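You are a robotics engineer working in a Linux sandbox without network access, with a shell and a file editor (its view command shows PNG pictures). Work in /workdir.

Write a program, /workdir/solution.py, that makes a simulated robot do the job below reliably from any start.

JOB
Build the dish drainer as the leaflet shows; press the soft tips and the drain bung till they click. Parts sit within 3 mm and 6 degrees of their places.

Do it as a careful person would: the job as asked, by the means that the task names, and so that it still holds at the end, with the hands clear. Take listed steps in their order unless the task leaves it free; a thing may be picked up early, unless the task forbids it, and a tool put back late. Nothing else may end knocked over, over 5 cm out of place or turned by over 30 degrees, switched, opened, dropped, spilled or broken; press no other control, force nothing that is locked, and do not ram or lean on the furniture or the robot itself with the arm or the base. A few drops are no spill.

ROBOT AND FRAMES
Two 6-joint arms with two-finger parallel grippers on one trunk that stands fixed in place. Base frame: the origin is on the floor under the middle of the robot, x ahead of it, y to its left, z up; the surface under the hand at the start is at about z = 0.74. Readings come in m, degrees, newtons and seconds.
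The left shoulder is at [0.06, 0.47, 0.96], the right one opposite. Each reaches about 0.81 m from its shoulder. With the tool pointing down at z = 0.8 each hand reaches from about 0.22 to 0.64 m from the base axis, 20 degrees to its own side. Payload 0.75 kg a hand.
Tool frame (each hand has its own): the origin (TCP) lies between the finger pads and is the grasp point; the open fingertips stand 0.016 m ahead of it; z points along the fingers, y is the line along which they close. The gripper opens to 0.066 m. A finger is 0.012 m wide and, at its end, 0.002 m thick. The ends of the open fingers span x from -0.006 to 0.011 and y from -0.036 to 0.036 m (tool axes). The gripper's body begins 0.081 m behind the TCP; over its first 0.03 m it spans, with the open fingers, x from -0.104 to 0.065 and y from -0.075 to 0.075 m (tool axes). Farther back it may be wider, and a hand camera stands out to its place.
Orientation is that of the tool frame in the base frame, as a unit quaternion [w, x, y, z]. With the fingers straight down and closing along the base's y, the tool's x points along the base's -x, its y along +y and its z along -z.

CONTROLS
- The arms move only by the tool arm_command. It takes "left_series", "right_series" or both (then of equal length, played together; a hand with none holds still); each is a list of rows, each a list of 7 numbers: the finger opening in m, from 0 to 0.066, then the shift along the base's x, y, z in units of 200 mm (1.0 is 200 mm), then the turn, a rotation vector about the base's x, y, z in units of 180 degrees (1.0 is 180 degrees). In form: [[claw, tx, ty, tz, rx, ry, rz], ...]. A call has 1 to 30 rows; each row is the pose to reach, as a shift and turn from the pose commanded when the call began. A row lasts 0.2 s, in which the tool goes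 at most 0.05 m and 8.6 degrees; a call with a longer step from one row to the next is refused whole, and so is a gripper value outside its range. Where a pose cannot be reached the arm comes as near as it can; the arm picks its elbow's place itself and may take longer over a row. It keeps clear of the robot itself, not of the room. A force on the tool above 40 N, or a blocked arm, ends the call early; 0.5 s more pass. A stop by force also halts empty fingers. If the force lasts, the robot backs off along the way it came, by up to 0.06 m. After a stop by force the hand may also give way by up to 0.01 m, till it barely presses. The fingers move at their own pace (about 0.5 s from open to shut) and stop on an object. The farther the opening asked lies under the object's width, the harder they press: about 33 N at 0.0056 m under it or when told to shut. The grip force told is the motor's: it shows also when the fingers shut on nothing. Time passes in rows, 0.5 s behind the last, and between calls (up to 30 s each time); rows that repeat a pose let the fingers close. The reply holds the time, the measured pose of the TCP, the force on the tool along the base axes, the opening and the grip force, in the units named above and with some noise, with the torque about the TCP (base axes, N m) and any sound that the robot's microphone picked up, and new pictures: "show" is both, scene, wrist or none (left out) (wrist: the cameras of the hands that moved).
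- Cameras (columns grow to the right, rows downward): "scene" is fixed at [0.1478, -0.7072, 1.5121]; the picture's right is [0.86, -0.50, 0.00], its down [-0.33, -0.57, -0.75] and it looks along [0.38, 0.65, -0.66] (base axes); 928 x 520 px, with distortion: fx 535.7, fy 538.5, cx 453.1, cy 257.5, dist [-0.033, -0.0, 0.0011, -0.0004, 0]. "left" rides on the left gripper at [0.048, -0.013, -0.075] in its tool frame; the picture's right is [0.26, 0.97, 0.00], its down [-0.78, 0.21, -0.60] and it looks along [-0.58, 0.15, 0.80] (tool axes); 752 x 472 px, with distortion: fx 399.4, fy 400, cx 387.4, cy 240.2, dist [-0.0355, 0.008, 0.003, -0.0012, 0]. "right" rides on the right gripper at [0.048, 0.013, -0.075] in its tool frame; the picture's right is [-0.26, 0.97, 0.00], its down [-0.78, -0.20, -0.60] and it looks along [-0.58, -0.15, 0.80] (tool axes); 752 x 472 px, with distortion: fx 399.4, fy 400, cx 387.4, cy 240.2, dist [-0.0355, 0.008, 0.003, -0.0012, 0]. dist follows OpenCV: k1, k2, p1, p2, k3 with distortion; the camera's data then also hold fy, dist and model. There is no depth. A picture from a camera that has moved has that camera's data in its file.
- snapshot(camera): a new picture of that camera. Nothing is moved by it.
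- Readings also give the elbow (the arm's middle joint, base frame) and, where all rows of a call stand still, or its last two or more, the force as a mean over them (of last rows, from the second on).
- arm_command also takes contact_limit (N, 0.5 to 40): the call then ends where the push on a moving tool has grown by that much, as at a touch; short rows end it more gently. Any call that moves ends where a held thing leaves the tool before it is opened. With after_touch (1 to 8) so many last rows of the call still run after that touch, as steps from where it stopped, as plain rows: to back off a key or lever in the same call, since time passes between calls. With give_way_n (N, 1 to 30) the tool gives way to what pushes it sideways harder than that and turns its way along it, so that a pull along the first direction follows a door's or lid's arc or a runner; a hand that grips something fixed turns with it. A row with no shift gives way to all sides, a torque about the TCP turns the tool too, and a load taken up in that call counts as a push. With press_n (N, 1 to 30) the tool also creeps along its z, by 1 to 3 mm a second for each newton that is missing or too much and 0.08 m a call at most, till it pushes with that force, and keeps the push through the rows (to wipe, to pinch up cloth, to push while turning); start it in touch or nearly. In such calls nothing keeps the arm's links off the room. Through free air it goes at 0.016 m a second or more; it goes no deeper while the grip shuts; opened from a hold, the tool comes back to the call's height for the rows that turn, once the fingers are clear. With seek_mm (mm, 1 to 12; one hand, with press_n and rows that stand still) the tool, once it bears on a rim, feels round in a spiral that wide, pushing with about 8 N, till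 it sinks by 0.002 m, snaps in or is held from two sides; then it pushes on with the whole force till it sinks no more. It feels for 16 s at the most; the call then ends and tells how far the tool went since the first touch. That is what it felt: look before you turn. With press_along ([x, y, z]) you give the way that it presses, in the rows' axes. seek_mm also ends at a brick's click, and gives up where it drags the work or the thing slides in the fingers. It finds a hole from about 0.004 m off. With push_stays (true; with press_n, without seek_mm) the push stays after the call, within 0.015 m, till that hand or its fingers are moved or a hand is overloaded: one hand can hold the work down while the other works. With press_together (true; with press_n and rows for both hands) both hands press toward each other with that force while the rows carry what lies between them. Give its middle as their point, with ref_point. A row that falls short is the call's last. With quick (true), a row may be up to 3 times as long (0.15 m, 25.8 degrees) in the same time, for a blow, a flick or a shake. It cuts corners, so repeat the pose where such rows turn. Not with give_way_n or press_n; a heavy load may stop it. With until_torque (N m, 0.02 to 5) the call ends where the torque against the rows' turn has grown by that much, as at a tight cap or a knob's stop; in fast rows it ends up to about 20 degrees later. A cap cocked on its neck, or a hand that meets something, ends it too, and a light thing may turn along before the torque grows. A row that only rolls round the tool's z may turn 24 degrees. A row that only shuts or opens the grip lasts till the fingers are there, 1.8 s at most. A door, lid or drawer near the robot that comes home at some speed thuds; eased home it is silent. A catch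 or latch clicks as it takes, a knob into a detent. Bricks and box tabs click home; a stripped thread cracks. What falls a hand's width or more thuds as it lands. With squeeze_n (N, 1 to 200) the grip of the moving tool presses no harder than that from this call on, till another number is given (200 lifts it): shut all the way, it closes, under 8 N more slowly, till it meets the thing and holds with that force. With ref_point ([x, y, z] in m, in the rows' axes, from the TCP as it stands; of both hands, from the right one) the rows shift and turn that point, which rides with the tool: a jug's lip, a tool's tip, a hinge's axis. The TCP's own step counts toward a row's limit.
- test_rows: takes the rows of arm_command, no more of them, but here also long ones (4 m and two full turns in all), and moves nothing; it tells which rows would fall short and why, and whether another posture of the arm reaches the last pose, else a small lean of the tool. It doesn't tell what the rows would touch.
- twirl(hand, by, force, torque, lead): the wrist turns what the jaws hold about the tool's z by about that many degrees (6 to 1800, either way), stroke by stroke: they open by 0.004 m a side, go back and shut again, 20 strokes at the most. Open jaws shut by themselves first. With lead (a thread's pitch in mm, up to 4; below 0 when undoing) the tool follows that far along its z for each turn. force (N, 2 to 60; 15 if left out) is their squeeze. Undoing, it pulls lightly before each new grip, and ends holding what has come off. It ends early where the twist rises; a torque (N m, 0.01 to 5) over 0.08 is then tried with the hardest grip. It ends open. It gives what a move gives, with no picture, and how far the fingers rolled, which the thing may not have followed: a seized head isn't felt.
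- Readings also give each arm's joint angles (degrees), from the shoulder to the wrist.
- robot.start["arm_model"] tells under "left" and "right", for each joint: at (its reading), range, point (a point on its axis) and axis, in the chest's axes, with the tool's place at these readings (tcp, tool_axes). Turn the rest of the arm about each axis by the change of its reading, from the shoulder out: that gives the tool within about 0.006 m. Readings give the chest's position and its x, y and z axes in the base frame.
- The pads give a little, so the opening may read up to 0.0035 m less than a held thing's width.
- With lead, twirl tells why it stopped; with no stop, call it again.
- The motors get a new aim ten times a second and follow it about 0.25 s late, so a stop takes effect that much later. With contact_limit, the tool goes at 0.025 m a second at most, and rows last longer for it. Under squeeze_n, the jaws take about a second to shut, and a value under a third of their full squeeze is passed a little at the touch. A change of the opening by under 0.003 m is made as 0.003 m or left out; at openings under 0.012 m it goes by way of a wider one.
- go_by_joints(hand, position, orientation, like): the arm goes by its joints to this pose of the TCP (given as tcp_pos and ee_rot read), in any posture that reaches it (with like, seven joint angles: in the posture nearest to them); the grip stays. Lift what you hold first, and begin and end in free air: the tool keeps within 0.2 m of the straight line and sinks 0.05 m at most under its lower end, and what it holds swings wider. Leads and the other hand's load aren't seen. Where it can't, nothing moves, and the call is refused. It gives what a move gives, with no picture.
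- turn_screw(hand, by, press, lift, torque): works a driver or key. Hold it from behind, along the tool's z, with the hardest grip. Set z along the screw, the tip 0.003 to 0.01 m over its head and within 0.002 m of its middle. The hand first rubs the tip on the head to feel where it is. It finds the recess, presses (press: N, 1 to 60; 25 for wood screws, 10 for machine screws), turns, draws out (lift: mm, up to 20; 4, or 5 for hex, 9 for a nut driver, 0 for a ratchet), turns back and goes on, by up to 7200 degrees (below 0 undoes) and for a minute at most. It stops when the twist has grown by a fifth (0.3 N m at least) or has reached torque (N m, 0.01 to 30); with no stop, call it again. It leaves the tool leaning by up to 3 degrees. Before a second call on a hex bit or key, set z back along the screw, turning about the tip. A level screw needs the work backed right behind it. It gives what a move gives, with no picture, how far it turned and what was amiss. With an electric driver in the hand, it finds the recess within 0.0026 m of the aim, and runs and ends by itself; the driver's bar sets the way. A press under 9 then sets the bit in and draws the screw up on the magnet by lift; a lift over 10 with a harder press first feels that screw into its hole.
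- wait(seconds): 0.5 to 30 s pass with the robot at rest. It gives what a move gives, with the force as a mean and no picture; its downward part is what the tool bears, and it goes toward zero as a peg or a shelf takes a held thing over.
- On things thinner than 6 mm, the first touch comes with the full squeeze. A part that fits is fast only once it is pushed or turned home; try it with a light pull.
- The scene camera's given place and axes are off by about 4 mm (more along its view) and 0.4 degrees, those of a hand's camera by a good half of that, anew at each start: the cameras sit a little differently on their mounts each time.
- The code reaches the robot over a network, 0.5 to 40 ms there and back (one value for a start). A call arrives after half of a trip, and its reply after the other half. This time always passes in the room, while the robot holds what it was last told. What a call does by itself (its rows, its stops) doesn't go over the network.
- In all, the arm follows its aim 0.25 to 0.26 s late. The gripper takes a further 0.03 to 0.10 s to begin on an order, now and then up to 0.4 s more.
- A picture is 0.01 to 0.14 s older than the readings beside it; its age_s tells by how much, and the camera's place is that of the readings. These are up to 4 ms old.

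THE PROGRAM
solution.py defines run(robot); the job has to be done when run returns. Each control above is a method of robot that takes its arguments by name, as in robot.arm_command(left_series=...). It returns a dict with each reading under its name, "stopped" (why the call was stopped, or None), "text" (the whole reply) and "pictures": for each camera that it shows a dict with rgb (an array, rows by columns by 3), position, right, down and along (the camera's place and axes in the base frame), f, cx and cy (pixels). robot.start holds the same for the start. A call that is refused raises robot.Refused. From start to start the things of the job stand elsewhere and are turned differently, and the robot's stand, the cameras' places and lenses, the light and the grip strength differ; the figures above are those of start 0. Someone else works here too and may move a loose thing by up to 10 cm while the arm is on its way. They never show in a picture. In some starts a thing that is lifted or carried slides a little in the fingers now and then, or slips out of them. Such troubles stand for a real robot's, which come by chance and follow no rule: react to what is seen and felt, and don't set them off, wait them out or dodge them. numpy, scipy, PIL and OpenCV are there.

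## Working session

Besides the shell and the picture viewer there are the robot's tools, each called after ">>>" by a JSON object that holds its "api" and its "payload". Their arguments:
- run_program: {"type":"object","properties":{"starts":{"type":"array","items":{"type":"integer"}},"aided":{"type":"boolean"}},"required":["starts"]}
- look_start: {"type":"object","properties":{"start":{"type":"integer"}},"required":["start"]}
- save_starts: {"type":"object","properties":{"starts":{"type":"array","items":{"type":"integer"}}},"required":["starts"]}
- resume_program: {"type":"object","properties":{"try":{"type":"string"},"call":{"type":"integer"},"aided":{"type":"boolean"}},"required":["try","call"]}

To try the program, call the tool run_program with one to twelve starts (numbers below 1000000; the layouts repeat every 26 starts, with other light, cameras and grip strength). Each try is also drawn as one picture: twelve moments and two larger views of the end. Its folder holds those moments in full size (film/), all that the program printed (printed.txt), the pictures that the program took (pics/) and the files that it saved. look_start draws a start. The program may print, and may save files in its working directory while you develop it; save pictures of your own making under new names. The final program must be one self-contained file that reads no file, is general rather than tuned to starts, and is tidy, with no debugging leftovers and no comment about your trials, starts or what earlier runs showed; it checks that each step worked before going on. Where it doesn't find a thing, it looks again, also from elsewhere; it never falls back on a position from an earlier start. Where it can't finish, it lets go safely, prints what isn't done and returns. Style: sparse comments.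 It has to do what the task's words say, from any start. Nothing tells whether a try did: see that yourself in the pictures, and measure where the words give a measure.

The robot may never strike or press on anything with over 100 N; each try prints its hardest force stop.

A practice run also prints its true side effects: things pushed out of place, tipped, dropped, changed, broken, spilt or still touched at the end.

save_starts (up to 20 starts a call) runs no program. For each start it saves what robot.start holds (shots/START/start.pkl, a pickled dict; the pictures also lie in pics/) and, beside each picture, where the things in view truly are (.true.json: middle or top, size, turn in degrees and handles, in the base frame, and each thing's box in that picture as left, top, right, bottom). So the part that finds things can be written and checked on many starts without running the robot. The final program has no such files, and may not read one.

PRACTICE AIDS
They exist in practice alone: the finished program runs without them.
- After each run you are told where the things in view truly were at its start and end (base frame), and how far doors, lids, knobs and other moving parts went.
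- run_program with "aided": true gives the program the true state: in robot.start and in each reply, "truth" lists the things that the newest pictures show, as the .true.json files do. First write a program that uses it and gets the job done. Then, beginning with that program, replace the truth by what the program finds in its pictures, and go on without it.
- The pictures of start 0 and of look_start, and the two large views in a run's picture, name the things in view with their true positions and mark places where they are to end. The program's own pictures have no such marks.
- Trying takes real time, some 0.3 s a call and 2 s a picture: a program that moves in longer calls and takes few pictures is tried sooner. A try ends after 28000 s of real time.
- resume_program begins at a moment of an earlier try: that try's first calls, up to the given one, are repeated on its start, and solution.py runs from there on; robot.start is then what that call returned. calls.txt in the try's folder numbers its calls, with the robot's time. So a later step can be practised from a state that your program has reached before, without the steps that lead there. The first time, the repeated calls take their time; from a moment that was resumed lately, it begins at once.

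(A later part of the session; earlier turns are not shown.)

```bash
cd /workdir && cat src/c_kit.py src/d_arm.py
```

```text
# ---------------------------------------------------------------- the tray and its board

TABLE = .74
BOARD, FLOOR, RIM = .012, .019, .0307
BOARD_LOW, BOARD_HIGH = np.array([-.1194, -.399]), np.array([.1995, .399])
TRAY_HALF = np.array([.0962, .1511])
PEG_SOCKETS = np.array([(68, 120 - 52 * k, 38.4) for k in range(4)]) * MM
HOOP_SOCKETS = np.array([(x, 125 - 32 * k, 34.4) for k in range(6) for x in (-67, 23)]) * MM
DRAIN = np.array([-77, -108, 24.9]) * MM
CUP_SEATS = {'teal': np.array([-.018, -.108, FLOOR]), 'white': np.array([.052, -.108, FLOOR])}
PEG_HOLDERS = np.array([(5, -205 - 50 * k, 28.2) for k in range(4)]) * MM
HOOP_HOLDERS = np.array([(x, 185 + 36 * k, 26.3) for k in range(6) for x in (-55, 35)]) * MM
BUNG_HOLDER = np.array([125, 200, 19.1]) * MM
DIVIDER_HOLDER = np.array([130, 290, 35]) * MM
SIDES = np.array([EX, EY, -EX, -EY])


def rounded(half, r, z, step=.006):
    """Points and outward normals of a rectangle with round corners."""
    P, O = [], []
    for k, o in enumerate(SIDES):
        a = np.pi / 2 * (k + np.arange(.125, 1, .25))
        arc = np.c_[np.cos(a), np.sin(a), 0 * a]
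        inner = np.r_[half - r, 0]
        t = SIDES[(k + 1) % 4]
        length = abs(t @ inner)
        straight = o * (abs(o @ inner) + r) + np.outer(np.linspace(-length, length, int(2 * length / step) + 2), t)
        P += [straight, (o + t) * inner + arc * r]
        O += [np.tile(o, (len(straight), 1)), arc]
    return np.vstack(P) + EZ * z, np.vstack(O)


def socket_edges(tops, r, eye, hole, chamfer):
    inside = rings(tops - EZ * chamfer, hole, GREY, 1, n=12)
    D = eye - inside[:, :3]
    at_top = inside[:, 6:9] * hole + D * chamfer / D[:, 2:]
    heights = np.outer(np.linspace(.15, .85, 4), EZ) * (FLOOR - tops[0, 2])
    wall = rod((tops[:, None] + heights).reshape(-1, 3), EZ, r, eye, GREY, 1, .6, .003)
    foot = rings(tops * [1, 1, 0] + EZ * FLOOR, r, GREY, 1, .4)
    return [rings(tops, r, GREY, -1), inside[norm(at_top, axis=1) <= hole + .8 * chamfer + 1e-6], wall, foot[facing(foot, eye) > .12]]


def rail_edges(eye):
    out = []
    for seat in CUP_SEATS.values():
        for o in SIDES:
            t = np.cross(EZ, o)
            for d, face, top in ((.02665, -o, .0085), (.0305, o, .0111)):
                P = seat + o * d + np.outer(np.linspace(-.017, .017, 8), t)
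                seen = (eye - P) @ face / (eye - P)[:, 2] > .2
                out.append(edges(P + EZ * top, t, EZ, GREY, 1, .7, .005)[seen])
                if not (abs(P[0, 0] - .017) < .006 and face @ o > 0):
                    out.append(edges(P, t, face, GREY, 1, .7, .005)[seen])
    return out


def kit_edges(eye):
    """Edges of all that is fixed on the board."""
    out = socket_edges(PEG_SOCKETS, .00894, eye, .00488, .0016) + socket_edges(HOOP_SOCKETS, .0069, eye, .0029, .0016)
    out += socket_edges(DRAIN[None], .0104, eye, .0059, 0) + rail_edges(eye)
    P, O = rounded(TRAY_HALF, .0128, RIM)
    rim = edges(P, np.cross(EZ, O), O, GREY, 1, 1, .005)
    P, O = rounded(TRAY_HALF + [.0025, 0], .0174, BOARD)
    foot = edges(P, np.cross(EZ, O), O, GREY, 1, .5, .005)
    out += [rim[facing(rim, eye) < .1], foot[facing(foot, eye) > .4]]
    C = corners(np.r_[BOARD_LOW, 0], np.r_[BOARD_HIGH, 0])[[4, 6, 2, 0, 4]]
    for a, b, o in zip(C, C[1:], SIDES):
        out.append(line(a + (b - a) * .02, b - (b - a) * .02, o, YELLOW, -1, .5, .008))
        out[-1][:, 2] = 0 if (eye - a) @ o > 0 else BOARD
    for tops, r, limit in ((HOOP_HOLDERS, .00706, -.6), (PEG_HOLDERS, .00914, -.5), (BUNG_HOLDER, .01, -1)):
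        E = rings(tops, r, WHITE, -1)
        out.append(E[facing(E, eye) > limit])
    return np.vstack(out + [rings(BUNG_HOLDER, .006, WHITE, 1)])


def ground(P):
    """Height of the table, board or tray floor under the points."""
    xy = P[..., :2]
    return np.where((np.abs(xy) < TRAY_HALF).all(-1), FLOOR, np.where(((xy > BOARD_LOW) & (xy < BOARD_HIGH)).all(-1), BOARD, 0.))


def fixtures():
    """Balls that fill the rim, sockets, rails and holders."""
    P, O = rounded(TRAY_HALF, .0128, RIM, .005)
    out = [balls(P - O * .002 - EZ * .002, .0028), balls((P - O * .002 - EZ * .011)[::2], .0055)]
    for tops, r in ((PEG_SOCKETS, .009), (HOOP_SOCKETS, .007), (DRAIN, .0104), (PEG_HOLDERS, .009), (HOOP_HOLDERS, .007), (BUNG_HOLDER, .01)):
        out += [balls(rings(tops - EZ * .002, r - .002, 0, 0, n=8)[:, :3], .0028), balls(tops - EZ * (r + .001), r)]
    for seat in CUP_SEATS.values():
        out += [chain(seat + o * .0286 + np.outer([-.017, .017], np.cross(EZ, o)) + EZ * .009, .0028, .005) for o in SIDES]
    x, y, z = grid(np.linspace(-.023, .023, 9), (-.0045, .0045), (-.003, -.011, -.019))
    return np.vstack(out + [balls(DIVIDER_HOLDER + np.c_[x, y, z], .004)])


def find_kit(pic):
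    """Pose of the kit in the robot's frame, from the dark tray on its pale board, or None."""
    cell = .004
    xs, ys = np.arange(.1, 1., cell), np.arange(-.75, .75, cell)
    P = np.stack(np.meshgrid(xs, ys, [TABLE + .018], indexing='ij'), -1)[:, :, 0]
    uv, seen = pic.project(P), pic.shows(P)
    grey, yellow = (pic.sample(pic.layer(kind), uv) for kind in (GREY, YELLOW))
    if seen.sum() < 1000:
        return None
    dark = np.clip((np.percentile(grey[seen], 80) - grey - .35) / .3, 0, 1) * seen
    wood = np.clip((yellow - np.percentile(yellow[seen], 30) - .1) / .15, 0, 1) * (1 - dark) * seen
    x, y = np.meshgrid(np.arange(-62, 63) * cell, np.arange(-115, 116) * cell, indexing='ij')
    found = []
    for yaw in np.arange(-24, 25, 3) * DEG:
        own = np.stack([x, y], -1) @ rot_z(yaw)[:2, :2]
        tray = (np.abs(own) < TRAY_HALF).all(-1)
        board = ((own > BOARD_LOW) & (own < BOARD_HIGH)).all(-1)
        score = sum(cv2.filter2D(a.astype(np.float32), -1, b.astype(np.float32), borderType=cv2.BORDER_CONSTANT)
                    for a, b in ((dark, tray * 1. - .3 * (board & ~tray)), (wood, board * 1.5 - tray * 3. - .5)))
        i, j = np.unravel_index(score.argmax(), score.shape)
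        found.append((score[i, j], pose([xs[i], ys[j], TABLE], rot_z(yaw))))
    found.sort(key=lambda f: -f[0])
    prior = spread([.02, .02, .004], np.array([.4, .4, 3]) * DEG)
    best = max((Fit([pic], kit_edges, T, prior, (12, 8, 5, 3, 2)) for _, T in found[:2]), key=lambda f: f.support)
    return best.T if best.share > .3 and best.support > 60 else None


# ---------------------------------------------------------------- arms

UPPER_ARM, FOREARM, WRIST = np.array([.05955, 0, .3]), .3, .1997
LOW, HIGH = np.array([-170, -95, 24, -165, 8, -168]) * DEG, np.array([170, 68.5, 160, 165, 108, 168]) * DEG
STIFFNESS = np.array([43, 265, 227, 10, 37, 10.])
SAG = np.array([0, .149, .11, .7, .26, 0]) * DEG
SLACK, SLACK_PER_LOAD = np.array([.14, .33, .22, .13, .2, .15]) * DEG, np.array([0, .09, .035, 0, 0, 0]) * DEG
WIDE = .066
FINGER = np.array([wedge((-1.6, 8.4, 0, 2.2, 16.7), (-22, 21, 0, 27, -40)), wedge((-26, 29, 4, 27, -40), (-26, 29, 6, 27, -72))])
PALM = np.array([corners(low, high) for low, high in (
    ((-23, -76, -102), (22, 76, -72)), ((-38, -40, -104), (31, 40, -73)), ((-118, -30, -137), (-30, 30, -94)),
    ((-30, -30, -225), (30, 30, -100)))]) * MM
LINK = .036


def frames(q):
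    """The hand's pose and each joint's place and axis, in the shoulder's frame."""
    R, turned = np.eye(3), []
    for joint, axis in enumerate((2, 1, 1, 2, 1, 2)):
        R = R @ about(axis, q[..., joint])
        turned.append(R)
    elbow = turned[1] @ UPPER_ARM
    wrist = elbow + turned[2][..., 2] * FOREARM
    return (pose(wrist + R[..., 2] * WRIST, R), np.stack([0 * elbow, 0 * elbow, elbow, wrist, wrist, wrist], -2),
            np.stack([M[..., axis] for M, axis in zip(turned, (2, 1, 1, 2, 1, 2))], -2))


def joints_for(T):
    """Joint angles, elbow up, for hand poses in the shoulder's frame; NaN where they are out of reach."""
    wrist = T[..., :3, 3] - T[..., :3, 2] * WRIST
    r, upper, bend = np.hypot(wrist[..., 0], wrist[..., 1]), norm(UPPER_ARM), np.arctan2(UPPER_ARM[0], UPPER_ARM[2])
    c = (r * r + wrist[..., 2] ** 2 - upper ** 2 - FOREARM ** 2) / (2 * upper * FOREARM)
    b = np.where(np.abs(c) < 1, np.arccos(np.clip(c, -1, 1)), np.nan)
    q1 = np.arctan2(wrist[..., 1], wrist[..., 0])
    q2 = np.arctan2(r, wrist[..., 2]) - np.arctan2(FOREARM * np.sin(b), upper + FOREARM * c) - bend
    M = np.swapaxes(rot_z(q1) @ rot_y(q2 + b + bend), -1, -2) @ T[..., :3, :3]
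    return np.stack([q1, q2, b + bend, np.arctan2(M[..., 1, 2], M[..., 0, 2]), np.arccos(np.clip(M[..., 2, 2], -1, 1)),
                     np.arctan2(M[..., 2, 1], -M[..., 2, 0])], -1)


def leeway(q):
    """How far the joints are from their nearest limit; negative where they are past it or out of reach."""
    return np.nan_to_num(np.minimum(q - LOW, HIGH - q).min(-1), nan=-1.)


def jacobian(q):
    T, places, spindles = frames(q)
    return np.vstack([np.cross(spindles, T[:3, 3] - places).T, spindles.T])


def loads(q):
    """Torque of the arm's own weight on each joint."""
    T, places, spindles = frames(q)
    elbow, wrist = places[..., 2, :], places[..., 3, :]
    torque = 0
    for middle, mass, joints in ((elbow / 2, 1., 2), ((elbow + wrist) / 2, 1.2, 3), (wrist + T[..., :3, 2] * .09, .9, 5)):
        torque = torque - 9.81 * mass * np.cross(spindles, middle[..., None, :] - places)[..., 2] * (np.arange(6) < joints)
    return torque


def aims_for(q, move, bias=np.zeros((2, 6))):
    """What the soft joints must be told so that they arrive at q by this move."""
    load, way = loads(q), np.clip(move / (.05 * DEG), -1, 1)
    return q - SAG * load + (SLACK + SLACK_PER_LOAD * np.abs(load)) * way + (bias[0] * (1 - way) + bias[1] * (1 + way)) / 2


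def rows_between(a, b):
    """How many rows at top speed the hand needs from joint angles a to b."""
    T = frames(np.linspace(a, b, 7))[0]
    turning = np.arccos(np.clip(((T[1:, ..., :3, :3] * T[:-1, ..., :3, :3]).sum((-1, -2)) - 1) / 2, -1, 1))
    return np.maximum(norm(np.diff(T[..., :3, 3], axis=0), axis=-1) / .046, turning / .14).max(0) * 6


def camera_mount(side):
    R = np.array([[.256 * side, -.7757, -.5769], [.9667, .2053 * side, .1529 * side], [0, -.5968, .8024]])
    return pose([.0477, -.0126 * side, -.0748], nearest_rotation(R))


@functools.lru_cache(256)
def gripper(opening, side=0):
    """The gripper's solids and points on their edges, in the hand's frame. Without a side there is room for either camera."""
    finger = FINGER + EY * opening / 2
    fingers = np.concatenate([finger, finger * [1, -1, 1]])
    camera = [corners((30, -25, -96), (65, 25, -70)) * MM]
    if side:
        camera = [moved(camera_mount(side), corners((-9, -9, -18), (9, 9, 1)) * MM), corners((30, -20 * side, -96), (48, 0, -78)) * MM]
    body = np.concatenate([PALM, camera])
    return np.concatenate([fingers, body]), np.vstack([skin(fingers[::2], .014), skin(fingers[1::2], .03), skin(body, .04)])


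def finger_edges(width):
    out = []
    for s in (1, -1):
        def at(*v):
            return (np.array(v) * MM + EY * width / 2) * [1, s, 1]
        for a, b, outward in ((at(8.39, 2.07, 16.68), at(19.04, 24.74, -36), [1, s, 1]),
                              (at(-1.58, 0, 16.68), at(-21.34, 5.44, -40), [-1, -.3 * s, 0])):
            out.append(line(a + (b - a) * .03, a + (b - a) * .8, outward, LIT, 1, step=.0012))
        out.append(line(at(-.6, 0, 16.68), at(7.4, 0, 16.68), [0, -s, .3], LIT, 1, step=.0006))
    return np.vstack(out)


def least_width(width):
    """The least opening that is read while the fingers hold a thing of this width."""
    return max(min(width, .02) * .55 - .0025, width - .02, .0003)


class Arm:
    """One arm. Its true base, joint zeros and camera mount are worked out from what its camera sees."""

    def __init__(self, robot, name):
        self.robot, self.name, self.side = robot, name, 1 if name == 'left' else -1
        s = self.side
        self.shoulder = np.add(robot.start['chest position'], robot.start['arm_model'][name]['point'][1])
        self.mount = self.nominal = camera_mount(s)
        self.zero, self.base = np.zeros(6), None
        self.errors, self.sightings, self.finger_fit = np.zeros(18), [], None
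        self.prior = np.diag(1 / np.r_[[.012] * 3, np.array([.7, .7, .7, .8, .8, .8, 2.2, 2.2, 2.2]) * DEG,
                                       [.002] * 3, [.25 * DEG] * 3] ** 2)
        self.cov = np.linalg.inv(self.prior)
        self.opening, self.held, self.grip, self.grip_info, self.grip_width = WIDE, None, None, None, 0
        self.park, self.aside = np.array([[5 * s, -25, 115, 0, 80, 0], [5 if s > 0 else -60, -22, 118, 0, 80, 0]]) * DEG
        self.read(robot.start)
        self.aim, self.bias, self.clicked = aims_for(self.q, 0), np.zeros((2, 6)), False
        self.synced = False

    def read(self, reply):
        told = np.array(reply[self.name + '_joint angles'])[[0, 1, 3, 4, 5, 6]] * DEG
        q = told * [-self.side, 1, 1, -self.side, 1, -self.side]
        R = Rotation.from_quat(np.roll(reply[self.name + '_ee_rot'], -1)).as_matrix()
        miss = offset(pose(reply[self.name + '_tcp_pos'] - self.shoulder, R), frames(q)[0])
        w = np.repeat([1 / 1e-4, 1 / 1.5e-3], 3)
        self.q = q + np.linalg.lstsq(np.vstack([jacobian(q) * w[:, None], np.eye(6) / 8e-4]), np.r_[miss * w, np.zeros(6)], rcond=None)[0]
        self.width = reply[self.name + '_width']
        self.carry()

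    def carry(self):
        if self.held:
            self.held.T = self.hand() @ self.grip

    def doubt_grip(self):
        """The pads fix the part across them, but it may slide and turn between them."""
        self.grip_info = taken_at(spread([.002, .0008, .002], np.array([2, 5, 2]) * DEG), EZ * .008 - self.grip[:3, 3])

    def hold(self, fit):
        """Takes a fit of the held part for true, if it is a good one."""
        if fit.share > .45:
            self.grip, self.grip_info = fit.T, softened(np.linalg.inv(fit.cov), spread(.0007, .7 * DEG))
            self.carry()
        return fit.share > .45

    def hand(self, q=None):
        return self.base @ frames((self.q if q is None else q) + self.zero)[0]

    def solve(self, T):
        return joints_for(inverse(self.base) @ T) - self.zero

    def bones(self, q):
        """Places of the shoulder, elbow and wrist."""
        return moved(self.base, frames(q + self.zero)[1][..., 1:4, :])

    def solids(self, q=None, opening=None):
        q = self.q if q is None else q
        opening = round(self.width if opening is None else opening, 3)
        P = self.bones(q)
        across = np.cross(P[1] - P[0], P[2] - P[1])
        links = [moved(pose(a, axes(b - a, across)), corners([-LINK] * 3, (LINK, LINK, norm(b - a) + LINK / 2))) for a, b in zip(P, P[1:])]
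        return np.concatenate([moved(self.hand(q), gripper(opening)[0]), links])

    def place(self, kit):
        self.base = self.rough_base = inverse(kit) @ pose(self.shoulder)

    def camera(self, q):
        """The camera's pose and how it moves with the 18 errors."""
        T, places, spindles = frames(q + self.zero)
        T, places, spindles = self.base @ T, moved(self.base, places), spindles @ self.base[:3, :3].T
        C = T @ self.mount
        places, spindles = np.vstack([np.tile(self.base[:3, 3], (3, 1)), places]), np.vstack([np.eye(3), spindles])
        J = np.zeros((6, 18))
        J[:3, :3], J[:3, 3:12], J[3:, 3:12] = np.eye(3), np.cross(spindles, C[:3, 3] - places).T, spindles.T
        J[:3, 12:15] = J[3:, 15:] = T[:3, :3]
        return C, J

    def calibrate(self):
        """Fits the errors to the sightings so far; those near in time and posture count most."""
        self.sightings = self.sightings[:8] + self.sightings[8:][-22:]
        for _ in range(2 if len(self.sightings) > 8 else 4):
            H, g = self.prior.copy(), -self.prior @ self.errors
            if self.finger_fit:
                W = softened(self.finger_fit.info, spread(.15 * MM, .08 * DEG))
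                H[12:, 12:] += W
                g[12:] += W @ offset(self.finger_fit.T, self.mount)
            for age, (q, T, info) in enumerate(self.sightings[::-1]):
                C, J = self.camera(q)
                doubt = .12 + min(.4, norm(q - self.sightings[-1][0])) + .012 * age
                W, r = softened(info, spread(doubt * MM, .17 * doubt * DEG)), offset(T, C)
                W = W / (1 + r @ W @ r / 40) if len(self.sightings) > 4 else W
                H += J.T @ W @ J
                g += J.T @ W @ r
            self.cov = np.linalg.inv(H)
            self.errors = self.errors + self.cov @ g
            self.base, self.zero = nudged(self.rough_base, self.errors[:6]), self.errors[6:12]
            self.mount = nudged(self.nominal, self.errors[12:])
        self.carry()

    def fit_fingers(self, pic):
        kept, pic.T = pic.T, self.nominal
        fit = fit_camera(pic, finger_edges(self.width), spread(.002, .22 * DEG), (30, 24, 16, 10, 6, 4, 3, 2), self.mount, .06)
        pic.T = kept
        if fit.share > .45 and (not self.finger_fit or fit.support > self.finger_fit.support):
            self.finger_fit = fit
            self.calibrate()

    def send(self, aims, **options):
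        """Plays joint aims, one for each row; too long steps are split."""
        aims = np.vstack([self.aim, aims])
        counts = np.ceil(rows_between(aims[:-1], aims[1:]) * .95 + 1e-6).astype(int)
        aims = np.vstack([np.linspace(a, b, n + 1)[1:] for a, b, n in zip(aims, aims[1:], counts)])
        for first in range(0, len(aims), 30):
            start, piece = frames(self.aim)[0], aims[first:first + 30]
            rows = [np.r_[self.opening, offset(T, start) / np.repeat([.2, np.pi], 3)].tolist() for T in frames(piece)[0]]
            reply = self.robot.arm_command(**{self.name + '_series': rows}, **(options if first + 30 >= len(aims) else {}))
            self.read(reply)
            self.aim = piece[-1]
            for sound in re.findall('snap|click|pop', str(reply.get('heard'))):
                self.clicked = sound != 'pop'
            if reply['stopped']:
                self.aim, self.synced = aims_for(self.q, 0), False
                break
        return reply

    def sync(self):
        """Tells the arm a pose outright, so that it is known what later rows count from."""
        aim = aims_for(self.q, 0)
        T = frames(aim)[0]
        self.read(self.robot.go_by_joints(hand=self.name, position=(T[:3, 3] + self.shoulder).tolist(),
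                                          orientation=np.roll(Rotation.from_matrix(T[:3, :3]).as_quat(), 1).tolist()))
        self.aim, self.synced = aim, True

    def follow(self, path, pace=1., free=True, **options):
        """Goes from one set of joint angles to the next and eases to a halt. Free moves teach it the joints' friction."""
        aims = []
        for a, b in zip([self.q] + path, path):
            steps = np.linspace(0, 1, int(rows_between(a, b) / pace) + 2)
            if b is path[-1]:
                steps = np.r_[steps[:-1], 1 - steps[1] * np.array([.4, .1] if len(steps) > 2 else []), 1, 1]
            aims.append(aims_for(a + np.outer(steps, b - a), b - a, self.bias))
        reply = self.send(np.vstack(aims), **options)
        if reply['stopped']:
            raise Trouble(f'the {self.name} arm was stopped: {reply["stopped"]}')
        if free:
            self.learn(self.q - a, b - a)
        return reply

    def learn(self, made, meant):
        spare = np.clip(self.aim - aims_for(self.q, meant), -.6 * DEG, .6 * DEG)
        for joint in np.nonzero((np.abs(meant) > .05 * DEG) | (np.abs(made) > .05 * DEG))[0]:
            way = int(meant[joint] > 0)
            self.bias[way, joint] += .3 * (spare[joint] - self.bias[way, joint])

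    def reach(self, T):
        q = self.solve(T)
        if leeway(q) < -3 * DEG or np.abs(q - self.q).max() > 1.2:
            raise Trouble(f'the {self.name} arm cannot reach on')
        return q

    def slide(self, T, pace=.25, free=True, **options):
        """Takes the hand to the pose T in a straight line."""
        start = self.hand()
        way = offset(T, start)
        steps = np.linspace(0, 1, int(max(norm(way[:3]) / .046, norm(way[3:]) / .14) / pace) + 2)
        steps = np.r_[steps[:-1], [1 - steps[1] / 3] * (len(steps) > 2), 1]
        self.reach(T)
        Q = np.array([self.reach(nudged(start, way * s)) for s in steps])
        meant = np.gradient(Q, steps, axis=0)
        reply = self.send(aims_for(Q, meant, self.bias)[np.r_[:len(Q), -1]], **options)
        if reply['stopped']:
            raise Trouble(f'the {self.name} arm was stopped: {reply["stopped"]}')
        trace(self.name, free, Q[0], Q[-1], meant[-1], self.aim, self.q, self.bias.copy())  #D
        if free:
            self.learn(self.q - Q[0], meant[-1])
        return reply

    def settle(self, T, point=np.zeros(3), within=.0008, height=.6):
        """Brings the hand to the pose T till this point of it is near enough to its place; height weighs the error in z."""
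        for _ in range(4):
            miss = moved(self.hand(), point) - moved(T, point)
            note('   settle', miss * 1e3)  #D
            if norm(miss * [1, 1, height]) < within:
                break
            self.slide(T)

    def softness(self):
        """How far the hand gives upward for each newton."""
        return (jacobian(self.q)[2] ** 2 / STIFFNESS).sum()

    def lean(self, T, force):
        """Goes to the pose T and bears straight down with this further force on what holds against it."""
        q = self.reach(T)
        aim = aims_for(q, q - self.q, self.bias) + jacobian(q)[:3].T @ (-EZ * force) / STIFFNESS
        rows = 2 + int(norm(T[:3, 3] - self.hand()[:3, 3]) / .008)
        return self.send(np.linspace(self.aim, aim, rows + 1)[np.r_[1:rows + 1, rows]])

    def ease(self):
        """Stops leaning."""
        self.send([aims_for(self.q, 0, self.bias)] * 2)

    def open(self, opening, **options):
        self.opening = min(opening, WIDE)
        return self.send([self.aim] * 3, **options)
```

```bash
cd /workdir && cat src/e_shape.py src/f_room.py
```

```text
# ---------------------------------------------------------------- shapes of the parts
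# Each part's frame has its origin in the middle of the end that goes down and its z pointing up as built.

PLAY = .012
RIBBED = .022


def leaning(degrees):
    """Direction in the xz plane that leans so far from straight down."""
    return np.array([np.sin(degrees * DEG), 0, -np.cos(degrees * DEG)])


class Shape:
    """Edges, solid, resting poses and grasps of one kind of part; spins are the turns that leave it the same.
    It may be set down in its first few rests (lays) to change the grasp, or else be passed from hand to hand.
    A makeshift grasp closes on one of the pinches, nearly along one of the flats if it has any, and else comes from above."""
    lays, tint, core, pinches, flats = 0, None, .004, (), ()

    @property
    def approach(self):
        return backed if len(self.flats) else raised

    def __init__(self, middle, solid, hull, spins, rests):
        self.middle, self.solid, self.hull = np.array(middle) * MM, solid, hull
        self.spins = pose(R=rot_z(np.arange(spins) * 2 * np.pi / spins))
        self.rests = [pose(R=R) @ pose(-self.middle) for R in rests]
        self.size = norm(hull - self.middle, axis=1).max()
        self.grasps, self.widths, self.costs = np.zeros((0, 4, 4)), np.zeros(0), np.zeros(0)

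    def fits(self, grasps, opening, margin):
        """Whether the open gripper is clear of the part in all these poses."""
        P = moved(inverse(grasps), self.solid[:, :3])
        return (gap(gripper(round(opening, 3))[0], P) - self.solid[:, 3]).min() > margin

    def add_grasp(self, point, pointing, closing, depth, width, cost=0.):
        """The point (mm) is to lie between the pads, depth mm ahead of the hand's origin."""
        for R in axes(pointing, np.outer([1, -1], closing)):
            T = pose((point - R @ [3, 0, depth]) * MM, R)
            if self.fits(backed(T, np.array([0, .02, .04])), min(width * MM + PLAY, WIDE), .003):
                self.grasps = np.concatenate([self.grasps, [T]])
                self.widths, self.costs = np.r_[self.widths, width * MM], np.r_[self.costs, cost]

    def squeezed(self, closing, width):
        """The shape that the part has between fingers that close along this direction to this width."""
        return self

    def yaws(self, rest, step):
        """The resting pose turned about the vertical, without turns that look alike."""
        period = 2 * np.pi / len(self.spins) if abs(rest[2, 2]) > .99 else 2 * np.pi
        return pose(R=rot_z(np.arange(0, period - 1e-6, period if period < .3 else step))) @ rest

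    def set_down(self, T):
        """The poses T, raised or lowered till they touch the ground."""
        hull = moved(T, self.hull)
        return raised(T, (ground(hull) - hull[..., 2]).max(-1))


class Turned(Shape):
    """A part that is round about z. Its outline (radius, height in mm) runs from the bottom's middle to the top's."""

    def __init__(self, outline, layer, solid, rests):
        self.outline, self.layer = np.array(outline, float) * MM, layer
        hull = np.vstack([rings(EZ * z, r, 0, 0, n=10)[:, :3] for r, z in self.outline[1:-1]])
        super().__init__((0, 0, outline[-1][1] / 2), solid, hull, 24, [rot_y(a * DEG) for a in rests])

    def add_stubby_grasps(self, high, low):
        """Across the body, from either end or from the side."""
        for lean in (0, 20, 35, 45, 55, 65, 78, 90, 102, 115, 125, 135, 160, 180):
            for depth, cost in ((10.5, 0), (13.5, .5)):
                self.add_grasp((0, 0, high if lean < 70 else low if lean > 110 else (high + low) / 2), leaning(lean), EY, depth, 18, cost)

    def contains(self, P):
        r, z = self.outline.T
        return np.hypot(P[..., 0], P[..., 1]) < np.interp(P[..., 2], z + np.arange(len(z)) * 1e-9, r, 0, 0) - .0004

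    def edges(self, eye):
        r, z = self.outline.T
        N = unit(np.c_[np.diff(z), -np.diff(r)])
        far, side = np.hypot(eye[0], eye[1]), np.arctan2(eye[1], eye[0])
        need = N[:, 0] * r[:-1] - N[:, 1] * (eye[2] - z[:-1])
        out = []
        for i in np.nonzero(np.abs(need) < N[:, 0] * far)[0]:
            for a in side + np.arccos(need[i] / (N[i, 0] * far)) * np.array([1, -1]):
                o = np.array([np.cos(a), np.sin(a), 0])
                out.append(line(o * r[i] + EZ * z[i], o * r[i + 1] + EZ * z[i + 1], o * N[i, 0] + EZ * N[i, 1], self.layer, -1, step=.002))
        for i in range(1, len(N)):
            if N[i - 1, 0] * N[i, 1] > N[i - 1, 1] * N[i, 0]:
                E = rings(EZ * z[i], r[i], self.layer, -1, n=28)
                ahead = E[:, 6:9] @ eye
                E[:, 6:9] = unit(E[:, 6:9] * (N[i - 1, 0] + N[i, 0]) + EZ * (N[i - 1, 1] + N[i, 1]))
                out.append(E[(N[i - 1, 0] * ahead > need[i - 1]) != (N[i, 0] * ahead > need[i])])
        E = np.vstack(out)
        sight = E[:, None, :3] + unit(eye - E[:, :3])[:, None] * np.arange(-.024, .0241, .002)[:, None]
        return E[~self.contains(sight).any(1)]


class Tip(Turned):
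    name, lays, tint, core = 'tip', 2, (TEAL, .4), .006

    def __init__(self):
        super().__init__([(0, 0), (7.6, 0), (9, 1.4), (9, 16.4), (5, 20), (0, 20)], TEAL, balls([(0, 0, .007), (0, 0, .012)], .0097), (0, 90, 139, 180))
        self.add_stubby_grasps(11.5, 7.5)
        self.pinches = np.outer([.009, .005, .013], EZ)

    def edges(self, eye):
        if unit(eye)[2] > -.2:
            return super().edges(eye)
        bore, mouth = rings(EZ * .0012, .0049, GREY, 1, 1.2, 20), rings((0, 0, 0), .0062, GREY, 1, 1.2, 20)
        sight = eye - bore[:, :3]
        shown = norm((bore[:, :3] - sight * .0012 / sight[:, 2:])[:, :2], axis=1) < .0062
        return np.vstack([super().edges(eye), bore[shown], mouth[~shown]])

    def squeezed(self, closing, width):
        twin, S = copy.copy(self), np.eye(3) + np.clip(width / .0175 - 1, -.3, 0) * np.outer(closing, closing)
        twin.edges = lambda eye: placed(self.edges(np.linalg.solve(S, eye)), pose(R=S))
        return twin


class Bung(Turned):
    name, lays, tint, core = 'bung', 1, (ORANGE, .55), .006

    def __init__(self):
        super().__init__([(0, 0), (4.8, 0), (5.8, 1.2), (5.8, 5.5), (8.9, 8), (8.9, 24.3), (7.4, 25.9), (0, 25.9)], ORANGE,
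                         np.array([(0, 0, .005, .0063), (0, 0, .014, .0097), (0, 0, .019, .0097)]), (90, 180))
        self.add_stubby_grasps(19.5, 15)
        self.pinches = np.outer([.015, .011, .021, .005], EZ)


class Peg(Turned):
    name, tint, core, BAND = 'peg', (ORANGE, .3), .004, (.088, .096)

    def __init__(self):
        super().__init__([(0, 0), (4, 0), (5, 1), (5, 99), (4, 100), (0, 100)], ORANGE, chain([(0, 0, .004), (0, 0, .096)], .0054, .005), (90,))
        for lean in (20, 35, 45, 55, 65, 80, 90, 105, 120):
            for height, cost in ((86, 0), (68, .05), (50, .2), (36, .4)):
                self.add_grasp((0, 0, height), leaning(lean), EY, 7, 10, cost)
                if 75 < lean < 110:
                    self.add_grasp((0, 0, height), leaning(lean), EY, 13.5, 10, cost + 1)

    def edges(self, eye):
        E = super().edges(eye)
        E[(E[:, 2] > self.BAND[0]) & (E[:, 2] < self.BAND[1]), 9] = TEAL
        out = [E]
        for z, sign in zip(self.BAND, (1, -1)):
            E = rings(EZ * z, .005, TEAL, sign, 2, 28)
            out.append(E[facing(E, eye) > .35])
            out[-1][:, 6:9] = EZ
        return np.vstack(out)


class Hoop(Shape):
    name, WIRE, HALF, TOP, BEND = 'hoop', .003, .045, .0886, .022

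    def __init__(self):
        a = np.linspace(0, np.pi / 2, 9)
        half = np.vstack([(self.HALF, 0, 0), np.c_[self.HALF + self.BEND * (np.cos(a) - 1), 0 * a, self.TOP + self.BEND * (np.sin(a) - 1)]])
        solid = chain(np.vstack([half, half[::-1] * [-1, 1, 1]]), self.WIRE, .004)
        self.path, self.ways = solid[:, :3], unit(np.gradient(solid[:, :3], axis=0))
        hull = np.vstack([self.path[np.r_[:len(solid):6, -1]] + self.WIRE * d for d in (EY, -EY)])
        super().__init__((0, 0, 52), solid, hull, 2, [rot_x(np.pi / 2)])
        for lean, bearing in zip(*grid((0, 15, 30, 40, 50, 60, 75, 90), range(-90, 91, 15))):
            pointing = rot_z(bearing * DEG) @ leaning(lean)
            if abs(pointing[0]) < .8 and (lean or not bearing):
                closing = unit(np.cross(pointing, EX))
                self.add_grasp((0, 0, self.TOP / MM), pointing, closing, 8, 6, closing[2] ** 2 + pointing[0] ** 2)
        for side, lean in zip(*grid((1, -1), (-45, -25, 0, 25, 45))):
            self.add_grasp((0, 0, self.TOP / MM), rot_z(lean * DEG) @ EY * side, EZ, 14.5 if lean == 0 else 17, 6, 2.5)
            self.add_grasp((self.HALF / MM * side, 0, 45), rot_x(lean * DEG) @ EY * side, EX, 14.5 if lean == 0 else 17, 6, 2.5)

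    def edges(self, eye):
        ends = [line(c - d * .002, c + d * .002, -EZ, ANY, 0, 2, .001) for c in self.path[[0, -1]] for d in [unit(np.cross(eye - c, EZ))]]
        for E in ends:
            sight = eye - E[0, :3]
            E[:, :3] += unit(sight * [1, 1, 0]) * np.sign(sight[2]) * .002
        return np.vstack([rod(self.path[1:-1], self.ways[1:-1], self.WIRE, eye, ANY, 0, 1., .004)] + ends)


class Cup(Shape):
    """The teal cup has ribs on the walls at +x and -x, which take the divider."""
    lays, core, HALF, HEIGHT, CORNER, WALL, SLOTS = 2, .02, .026, .085, .006, .0025, np.arange(2, 7) * .01

    def __init__(self, ribbed):
        self.ribbed, self.layer = ribbed, (TEAL, -1) if ribbed else (ANY, 0)
        self.name, self.tint = ('teal cup', (TEAL, .4)) if ribbed else ('white cup', (BUSY, .15))
        self.rim, self.out = rounded(np.full(2, self.HALF), self.CORNER, 0, .005)
        solid = [balls(self.rim - self.out * .0015 + EZ * (self.HEIGHT - .0015), .002), balls((self.rim - self.out * .003)[::2] + EZ * .003, .004),
                 balls(np.c_[tuple(grid((-.017, 0, .017), (-.017, 0, .017), np.linspace(.01, .068, 5)))], .0095)]
        solid += [chain([c + EZ * .005, c + EZ * .08], .0045, .007) for c in corners((-.0213, -.0213, 0), (.0213, .0213, 0))[::2]]
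        hull = np.c_[tuple(grid(np.linspace(-.026, .026, 4), np.linspace(-.026, .026, 4), (0, self.HEIGHT)))]
        super().__init__((0, 0, 42.5), np.vstack(solid), hull, 2 if ribbed else 4, [np.eye(3), rot_y(np.pi / 2), rot_y(np.pi)])
        for closing in (EY, EX)[:1 + ribbed]:
            for lean in (0, 20, 35, 45, 55, 65, 80, 90, 110, 130, 160, 180):
                for height, cost in ((72, 0), (58, .2)) if lean < 100 else ((20, 0), (40, .2)):
                    self.add_grasp((0, 0, height), axes(EZ, closing) @ leaning(lean), closing, 6, 52, cost)
        self.pinches, self.flats = np.vstack([SIDES * .012 + EZ * z for z in (.05, .074, .022)]), SIDES

    def edges(self, eye):
        along, out = np.cross(EZ, self.out), []
        seen = ((eye - self.rim) * self.out).sum(1) > 0
        for z, up in ((.0005, -1), (self.HEIGHT, 1)):
            E = edges(self.rim + EZ * z, along, unit(self.out + EZ * up), *self.layer, .55 + .15 * up, .004)
            out.append(E[seen != ((eye[2] - z) * up > 0)])
        for c in corners(np.r_[[self.CORNER - self.HALF] * 2, 0], np.r_[[self.HALF - self.CORNER] * 2, 0])[::2]:
            E = rod(c + np.outer(np.linspace(.004, .081, 16), EZ), EZ, self.CORNER, eye, *self.layer, .7, .005)
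            out.append(E[(E[:, 6:8] * c[:2] >= 0).all(1)])
        if unit(eye - EZ * self.HEIGHT)[2] > .2:
            out.append(edges(self.rim - self.out * self.WALL + EZ * self.HEIGHT, along, self.out, GREY, 1, .7, .004)[seen])
        u, z, s = grid(np.linspace(-.013, .013, 6), self.SLOTS, (-1, 1))
        ends, level = grid((-1, 1), self.SLOTS)
        layer = TEAL if self.ribbed else GREY
        for o in SIDES:
            if unit(eye - o * self.HALF - EZ * .04) @ o > .25:
                t = np.cross(EZ, o)
                out.append(edges(o * self.HALF + np.outer(u, t) + np.outer(z + s * .002, EZ), t, np.outer(s, EZ), layer, 1, 1, .005))
                out.append(edges(o * self.HALF + np.outer(ends * .0165, t) + np.outer(level, EZ), EZ, np.outer(ends, t), layer, 1, 1, .003))
        return np.vstack(out)

    def ribs(self, pics, T):
        """Above 0 where the walls at x look more ribbed than those at y; 0 where that cannot be seen."""
        u, z = grid(np.linspace(-.009, .009, 25), np.linspace(.068, .08, 7))
        rough = [[], []]
        for pic in pics:
            for k, o in enumerate(SIDES):
                P = o * .021 + np.outer(u, np.cross(EZ, o)) + np.outer(z, EZ)
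                sight = moved(inverse(T), pic.eye) - P
                at_rim = P + sight * ((self.HEIGHT - z) / np.maximum(sight[:, 2], 1e-6))[:, None]
                if (np.abs(at_rim[:, :2]) < .0235).all() and unit(sight[0]) @ o < -.15 and pic.shows(moved(T, P)).all():
                    profile = pic.sample(pic.layer(GREY), pic.project(moved(T, P))).reshape(25, 7).mean(1)
                    rough[k % 2].append(np.std(profile - np.polyval(np.polyfit(u[::7], profile, 2), u[::7])))
        note('  ribs', rough)  #D
        return np.log(np.mean(rough[0] or RIBBED) / np.mean(rough[1] or RIBBED))


class Divider(Shape):
    name, tint, core = 'divider', (ORANGE, .55), .015
    OUTLINE = np.array([(22, 0), (22, 80), (13.5, 80), (13.5, 102), (-13.5, 102), (-13.5, 80), (-22, 80), (-22, 0), (22, 0)]) * MM

    def __init__(self):
        self.rim = np.insert(self.OUTLINE, 1, 0, axis=1)
        inner = np.c_[tuple(grid(np.linspace(-.015, .015, 7), [0], np.linspace(.008, .073, 12)))]
        tab = np.c_[tuple(grid((-.006, 0, .006), [0], (.08, .087, .094)))]
        solid = np.vstack([chain(self.rim * [.95, 1, .98] + EZ * .001, .002, .004), balls(inner, .0025), balls(tab, .0025)])
        super().__init__((0, 0, 48), solid, np.vstack([self.rim + EY * .0015, self.rim - EY * .0015]), 2, [rot_x(np.pi / 2)])
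        for lean in (0, 20, 35, 45, 55, 65, 80, 90, 105, 120):
            for point, cost in (((0, 0, 95), 0), ((-4, 0, 62), .2), ((-8, 0, 45), .2), ((-8, 0, 25), .5)):
                self.add_grasp(point, leaning(lean), EY, 9, 3, cost)
        for side, lean, height in zip(*grid((1, -1), (-40, -20, 0, 20, 40), (20, 60))):
            self.add_grasp((0, 0, height), rot_x(lean * DEG) @ EY * side, EX, 16 + abs(lean) / 10, 44, 3)

    def edges(self, eye):
        out = []
        for a, b in zip(self.rim, self.rim[1:]):
            o = unit(np.cross(b - a, -EY))
            face = EY * np.sign(eye[1]) * (-1 if (eye - a) @ o > 0 else 1)
            out.append(line(a + (b - a) * .03 + face * .0015, b - (b - a) * .03 + face * .0015, o + face, ORANGE, -1, step=.003))
        return np.vstack(out)


class Leaflet:
    """The leaning card. Its origin is the middle of its lower edge."""
    LEAN = 29.6 * DEG
    FACE = pose((0, 0, .002), axes([-np.cos(LEAN), 0, np.sin(LEAN)], [np.sin(LEAN), 0, np.cos(LEAN)]))
    DARK = [[(79.6, 11), (187, 11), (187, 80), (79.6, 80)], [(-192, 213), (-102, 188.6), (-75, 226), (-166, 248.6)]]
    CARD = [(-210, .5), (210, .5), (210, 301), (-210, 301)]

    def __init__(self):
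        out = []
        for outline, look in [(self.CARD, (ANY, 0, .6))] + [(outline, (GREY, 1, 1.5)) for outline in self.DARK]:
            P = np.c_[outline + outline[:1], np.zeros(5)] * MM
            out += [line(a + (b - a) * .06, b - (b - a) * .06, unit(np.cross(b - a, EZ)), *look, step=.008) for a, b in zip(P, P[1:])]
        out[0][:, 9:11] = GREY, -1
        self.printed = placed(np.vstack(out), self.FACE)
        self.solid = moved(self.FACE, corners((-.212, -.01, -.06), (.212, .303, .002)))

    def edges(self, eye):
        return self.printed


def search(pics, shape, poses, shifts, keep, resting=True, count=70):
    """The best of these poses, each tried with all the shifts (and set down on the ground if resting)."""
    found = []
    for T in poses:
        D = shifts.copy()
        if resting:
            hull = moved(T, shape.hull)
            hull = hull[np.argsort(hull[:, 2])[:12], None] + D
            D[:, 2] += (ground(hull) - hull[..., 2]).max(0)
        score, mean = np.zeros(len(D)), D.mean(0)
        for pic in pics:
            at = pose(mean) @ T
            E = placed(shape.edges(moved(inverse(at), pic.eye)), at)
            _, n, w = in_picture(pic, E)
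            pick = thinned(w, count)
            if len(pick) < 4:
                continue
            E, n = E[pick], n[pick].astype(np.float32)
            X = (pic.local(E[:, :3])[:, None] + (D - mean) @ pic.T[:3, :3]).astype(np.float32)
            uv = pic.lens(X)
            seen = pic.open_at(uv, X[..., 2])
            for kind in np.unique(E[:, 9]):
                own = E[:, 9] == kind
                dot = (pic.sample(slopes(pic, int(kind)), uv[own]) * n[own, None]).sum(2)
                dot = np.maximum(np.where(E[own, 10:11] == 0, np.abs(dot), dot * E[own, 10:11]), 0)
                score += ((dot * dot * dot - np.where(E[own, 10:11] == 0, .25, .15)) * seen[own]).sum(0) * w.sum() / len(pick)
        for _ in range(2):
            k = score.argmax()
            found.append((score[k], pose(D[k]) @ T))
            score[norm(D - D[k], axis=1) < .007] = -1e9
    return [T for _, T in sorted(found, key=lambda f: -f[0])[:keep]]


def find_leaflet(pics):
    card = Leaflet()
    x, y = grid(np.arange(-.05, .05, .005), np.arange(-.16, .16, .005))
    starts = search(pics, card, pose((.25, 0, 0), rot_z(np.arange(-14, 15, 2) * DEG)), np.c_[x, y, 0 * x], 3, False, 110)
    prior = spread([.02, .02, .003], np.array([.3, 1, 3]) * DEG)
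    return max((Fit(pics, card.edges, T, prior) for T in starts), key=lambda f: f.support)


# ---------------------------------------------------------------- keeping clear of things

class Part:
    """A part, its pose T (None while it is lost), the poses where it may be found then, and the seat that it is built into.
    handy is a pose in which it was found to stay within reach."""

    def __init__(self, shape, T=None):
        self.shape, self.T, self.former, self.seat, self.handy = shape, T, [], None, None
        self.info, self.sure = spread(.004, 10 * DEG), False

    def lose(self):
        self.former, self.T, self.sure = [self.T] + self.former[:1], None, False

    @property
    def middle(self):
        return moved(self.T, self.shape.middle)


class Room:
    def __init__(self, arms, kit, eye):
        self.arms, self.parts, self.fixed, self.wary, self.dice = arms, [], fixtures(), True, np.random.default_rng(0)
        self.floors = np.array([corners((-.34, -.7, -.3), (.5, .7, 0)), corners(np.r_[BOARD_LOW, -.1], np.r_[BOARD_HIGH, BOARD]),
                                corners(np.r_[-TRAY_HALF, -.1], np.r_[TRAY_HALF, FLOOR])])
        robot = np.array([corners((-.3, -.7, 0), (.18, .7, .85)), corners((-.3, -.24, 0), (.13, .24, 2)), corners(eye - .06, eye + .06)])
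        self.walls = np.concatenate([[corners((.44, -1, 0), (1, 1, 2)), corners((-1, .62, 0), (1, 1, 2)), corners((-.34, -2, 0), (1, -.64, .16))],
                                     moved(inverse(kit), robot.reshape(-1, 3)).reshape(-1, 8, 3)])
        self.leaflet = corners((.18, -.34, 0), (.44, .34, .28))

    def other(self, arm):
        return self.arms[arm is self.arms[0]]

    def things(self, *without):
        """Balls of the parts, those in the hands included."""
        return np.vstack([np.zeros((0, 4))] + [carried(p.T, p.shape.solid) for p in self.parts if p.T is not None and p not in without])

    def clearance(self, arm, Q, opening, without=(), loaded=True, other=None, berth=.012):
        """How far the arm stays from everything at the joint angles Q, up to 30 mm.
        other gives the other arm's solids, if not those that it has now; it is given a further berth."""
        other = self.other(arm).solids() if other is None else other
        H, bones = arm.hand(Q), arm.bones(Q)
        solids, points = gripper(round(opening, 3), arm.side)
        B = np.vstack([self.fixed, self.things(arm.held, *without), balls(skin(other[:-2], .025), berth)])
        middle = moved(H, EZ * -.08)
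        B = B[((B[:, :3] > middle.min(0) - .2) & (B[:, :3] < middle.max(0) + .2)).all(1)]
        least = np.full(len(Q), .03)
        for first in range(0, len(Q), 200):
            X = moved(inverse(H[first:first + 200]).astype(np.float32), B[:, :3])
            i, j = np.nonzero((X[..., 2] < .06) & (X[..., 2] > -.26) & (np.abs(X[..., 1]) < .12) & (np.abs(X[..., 0] + .025) < .135))
            np.minimum.at(least, first + i, gap(solids, X[i, j]) - B[j, 3])
        along = np.linspace(0, 1, 8)[:, None]
        own = [(bones[:, 1:2] + (bones[:, 2:] - bones[:, 1:2]) * along, np.full(8, LINK))]
        if arm.held and loaded:
            own.append((moved(H @ arm.grip, arm.held.shape.solid[:, :3]), arm.held.shape.solid[:, 3]))
        tree = cKDTree(np.vstack([B[:, :3], EZ * 9]))
        for P, r in own:
            d, j = tree.query(P, 3, distance_upper_bound=r.max() + .04)
            least = np.minimum(least, (d - np.r_[B[:, 3], 0, 0][j] - r[:, None]).min((1, 2)))
        fixed = np.concatenate([self.floors, self.walls, [self.leaflet]] + [[corners((-.34, -.62, 0), (.3, .62, .125))]] * self.wary)
        for P, r in own + [(moved(H, points), 0)]:
            least = np.minimum(least, (gap(fixed, P) - r).min(1))
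            if len(other):
                least = np.minimum(least, (gap(other, P) - r).min(1) - berth)
        return least

    def path(self, arm, goal, opening, margin=.014, scatter=0, **options):
        """Joint angles by way of which the arm gets to the goal, or None. It may try so many random ones near each end."""
        ends = np.array([arm.q, goal])
        spare = np.minimum(self.clearance(arm, ends, opening, **options) - .003, margin)
        tips = arm.hand(ends)[:, :3, 3]
        nodes = [ends, [arm.park]] + [ends + (arm.park - ends) * s for s in (.25, .5, np.array([0, .5, .3, 0, 0, 0]))]
        for up, back in ((.04, 0), (.09, 0), (.15, 0), (.03, .05), (.08, .08)):
            nodes.append(arm.solve(raised(backed(arm.hand(ends), back), up)))
        nodes = np.vstack(nodes)
        nodes = np.vstack([nodes, (nodes[:, None] + nodes[None, :2]).reshape(-1, 6) / 2 - np.array([0, .25, 0, 0, 0, 0])])
        scattered = ends + self.dice.normal([0, -.15, 0, 0, 0, 0], [.25, .2, .2, .4, .3, .7], (scatter, 2, 6))
        nodes = np.vstack([nodes, scattered.reshape(-1, 6)])
        nodes = nodes[(leeway(nodes) > 0) | (np.arange(len(nodes)) < 2)]
        nodes = nodes[(self.clearance(arm, nodes, opening, **options) > margin * .7) | (np.arange(len(nodes)) < 2)]
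        length = rows_between(*np.broadcast_arrays(nodes[:, None], nodes[None])) + 3
        tried = set()
        while len(tried) < 150 + 5 * scatter:
            before = dijkstra(length, indices=1, return_predecessors=True)[1]
            way = [0]
            while way[-1] > 1 or len(way) == 1:
                way.append(before[way[-1]])
            if way[-1] < 0:
                break
            for a, b in zip(way, way[1:]):
                if (a, b) not in tried:
                    tried.add((a, b))
                    Q = np.linspace(nodes[a], nodes[b], int(np.abs(nodes[b] - nodes[a]) @ [.7, .6, .5, .2, .3, .13] / .016) + 3)
                    need = (spare + .25 * norm(arm.hand(Q)[:, None, :3, 3] - tips, axis=2)).min(1)
                    if (self.clearance(arm, Q, opening, **options) < np.minimum(need, margin)).any():
                        length[a, b] = length[b, a] = 0
                        break
            else:
                return list(nodes[way[1:]])
        return None
```

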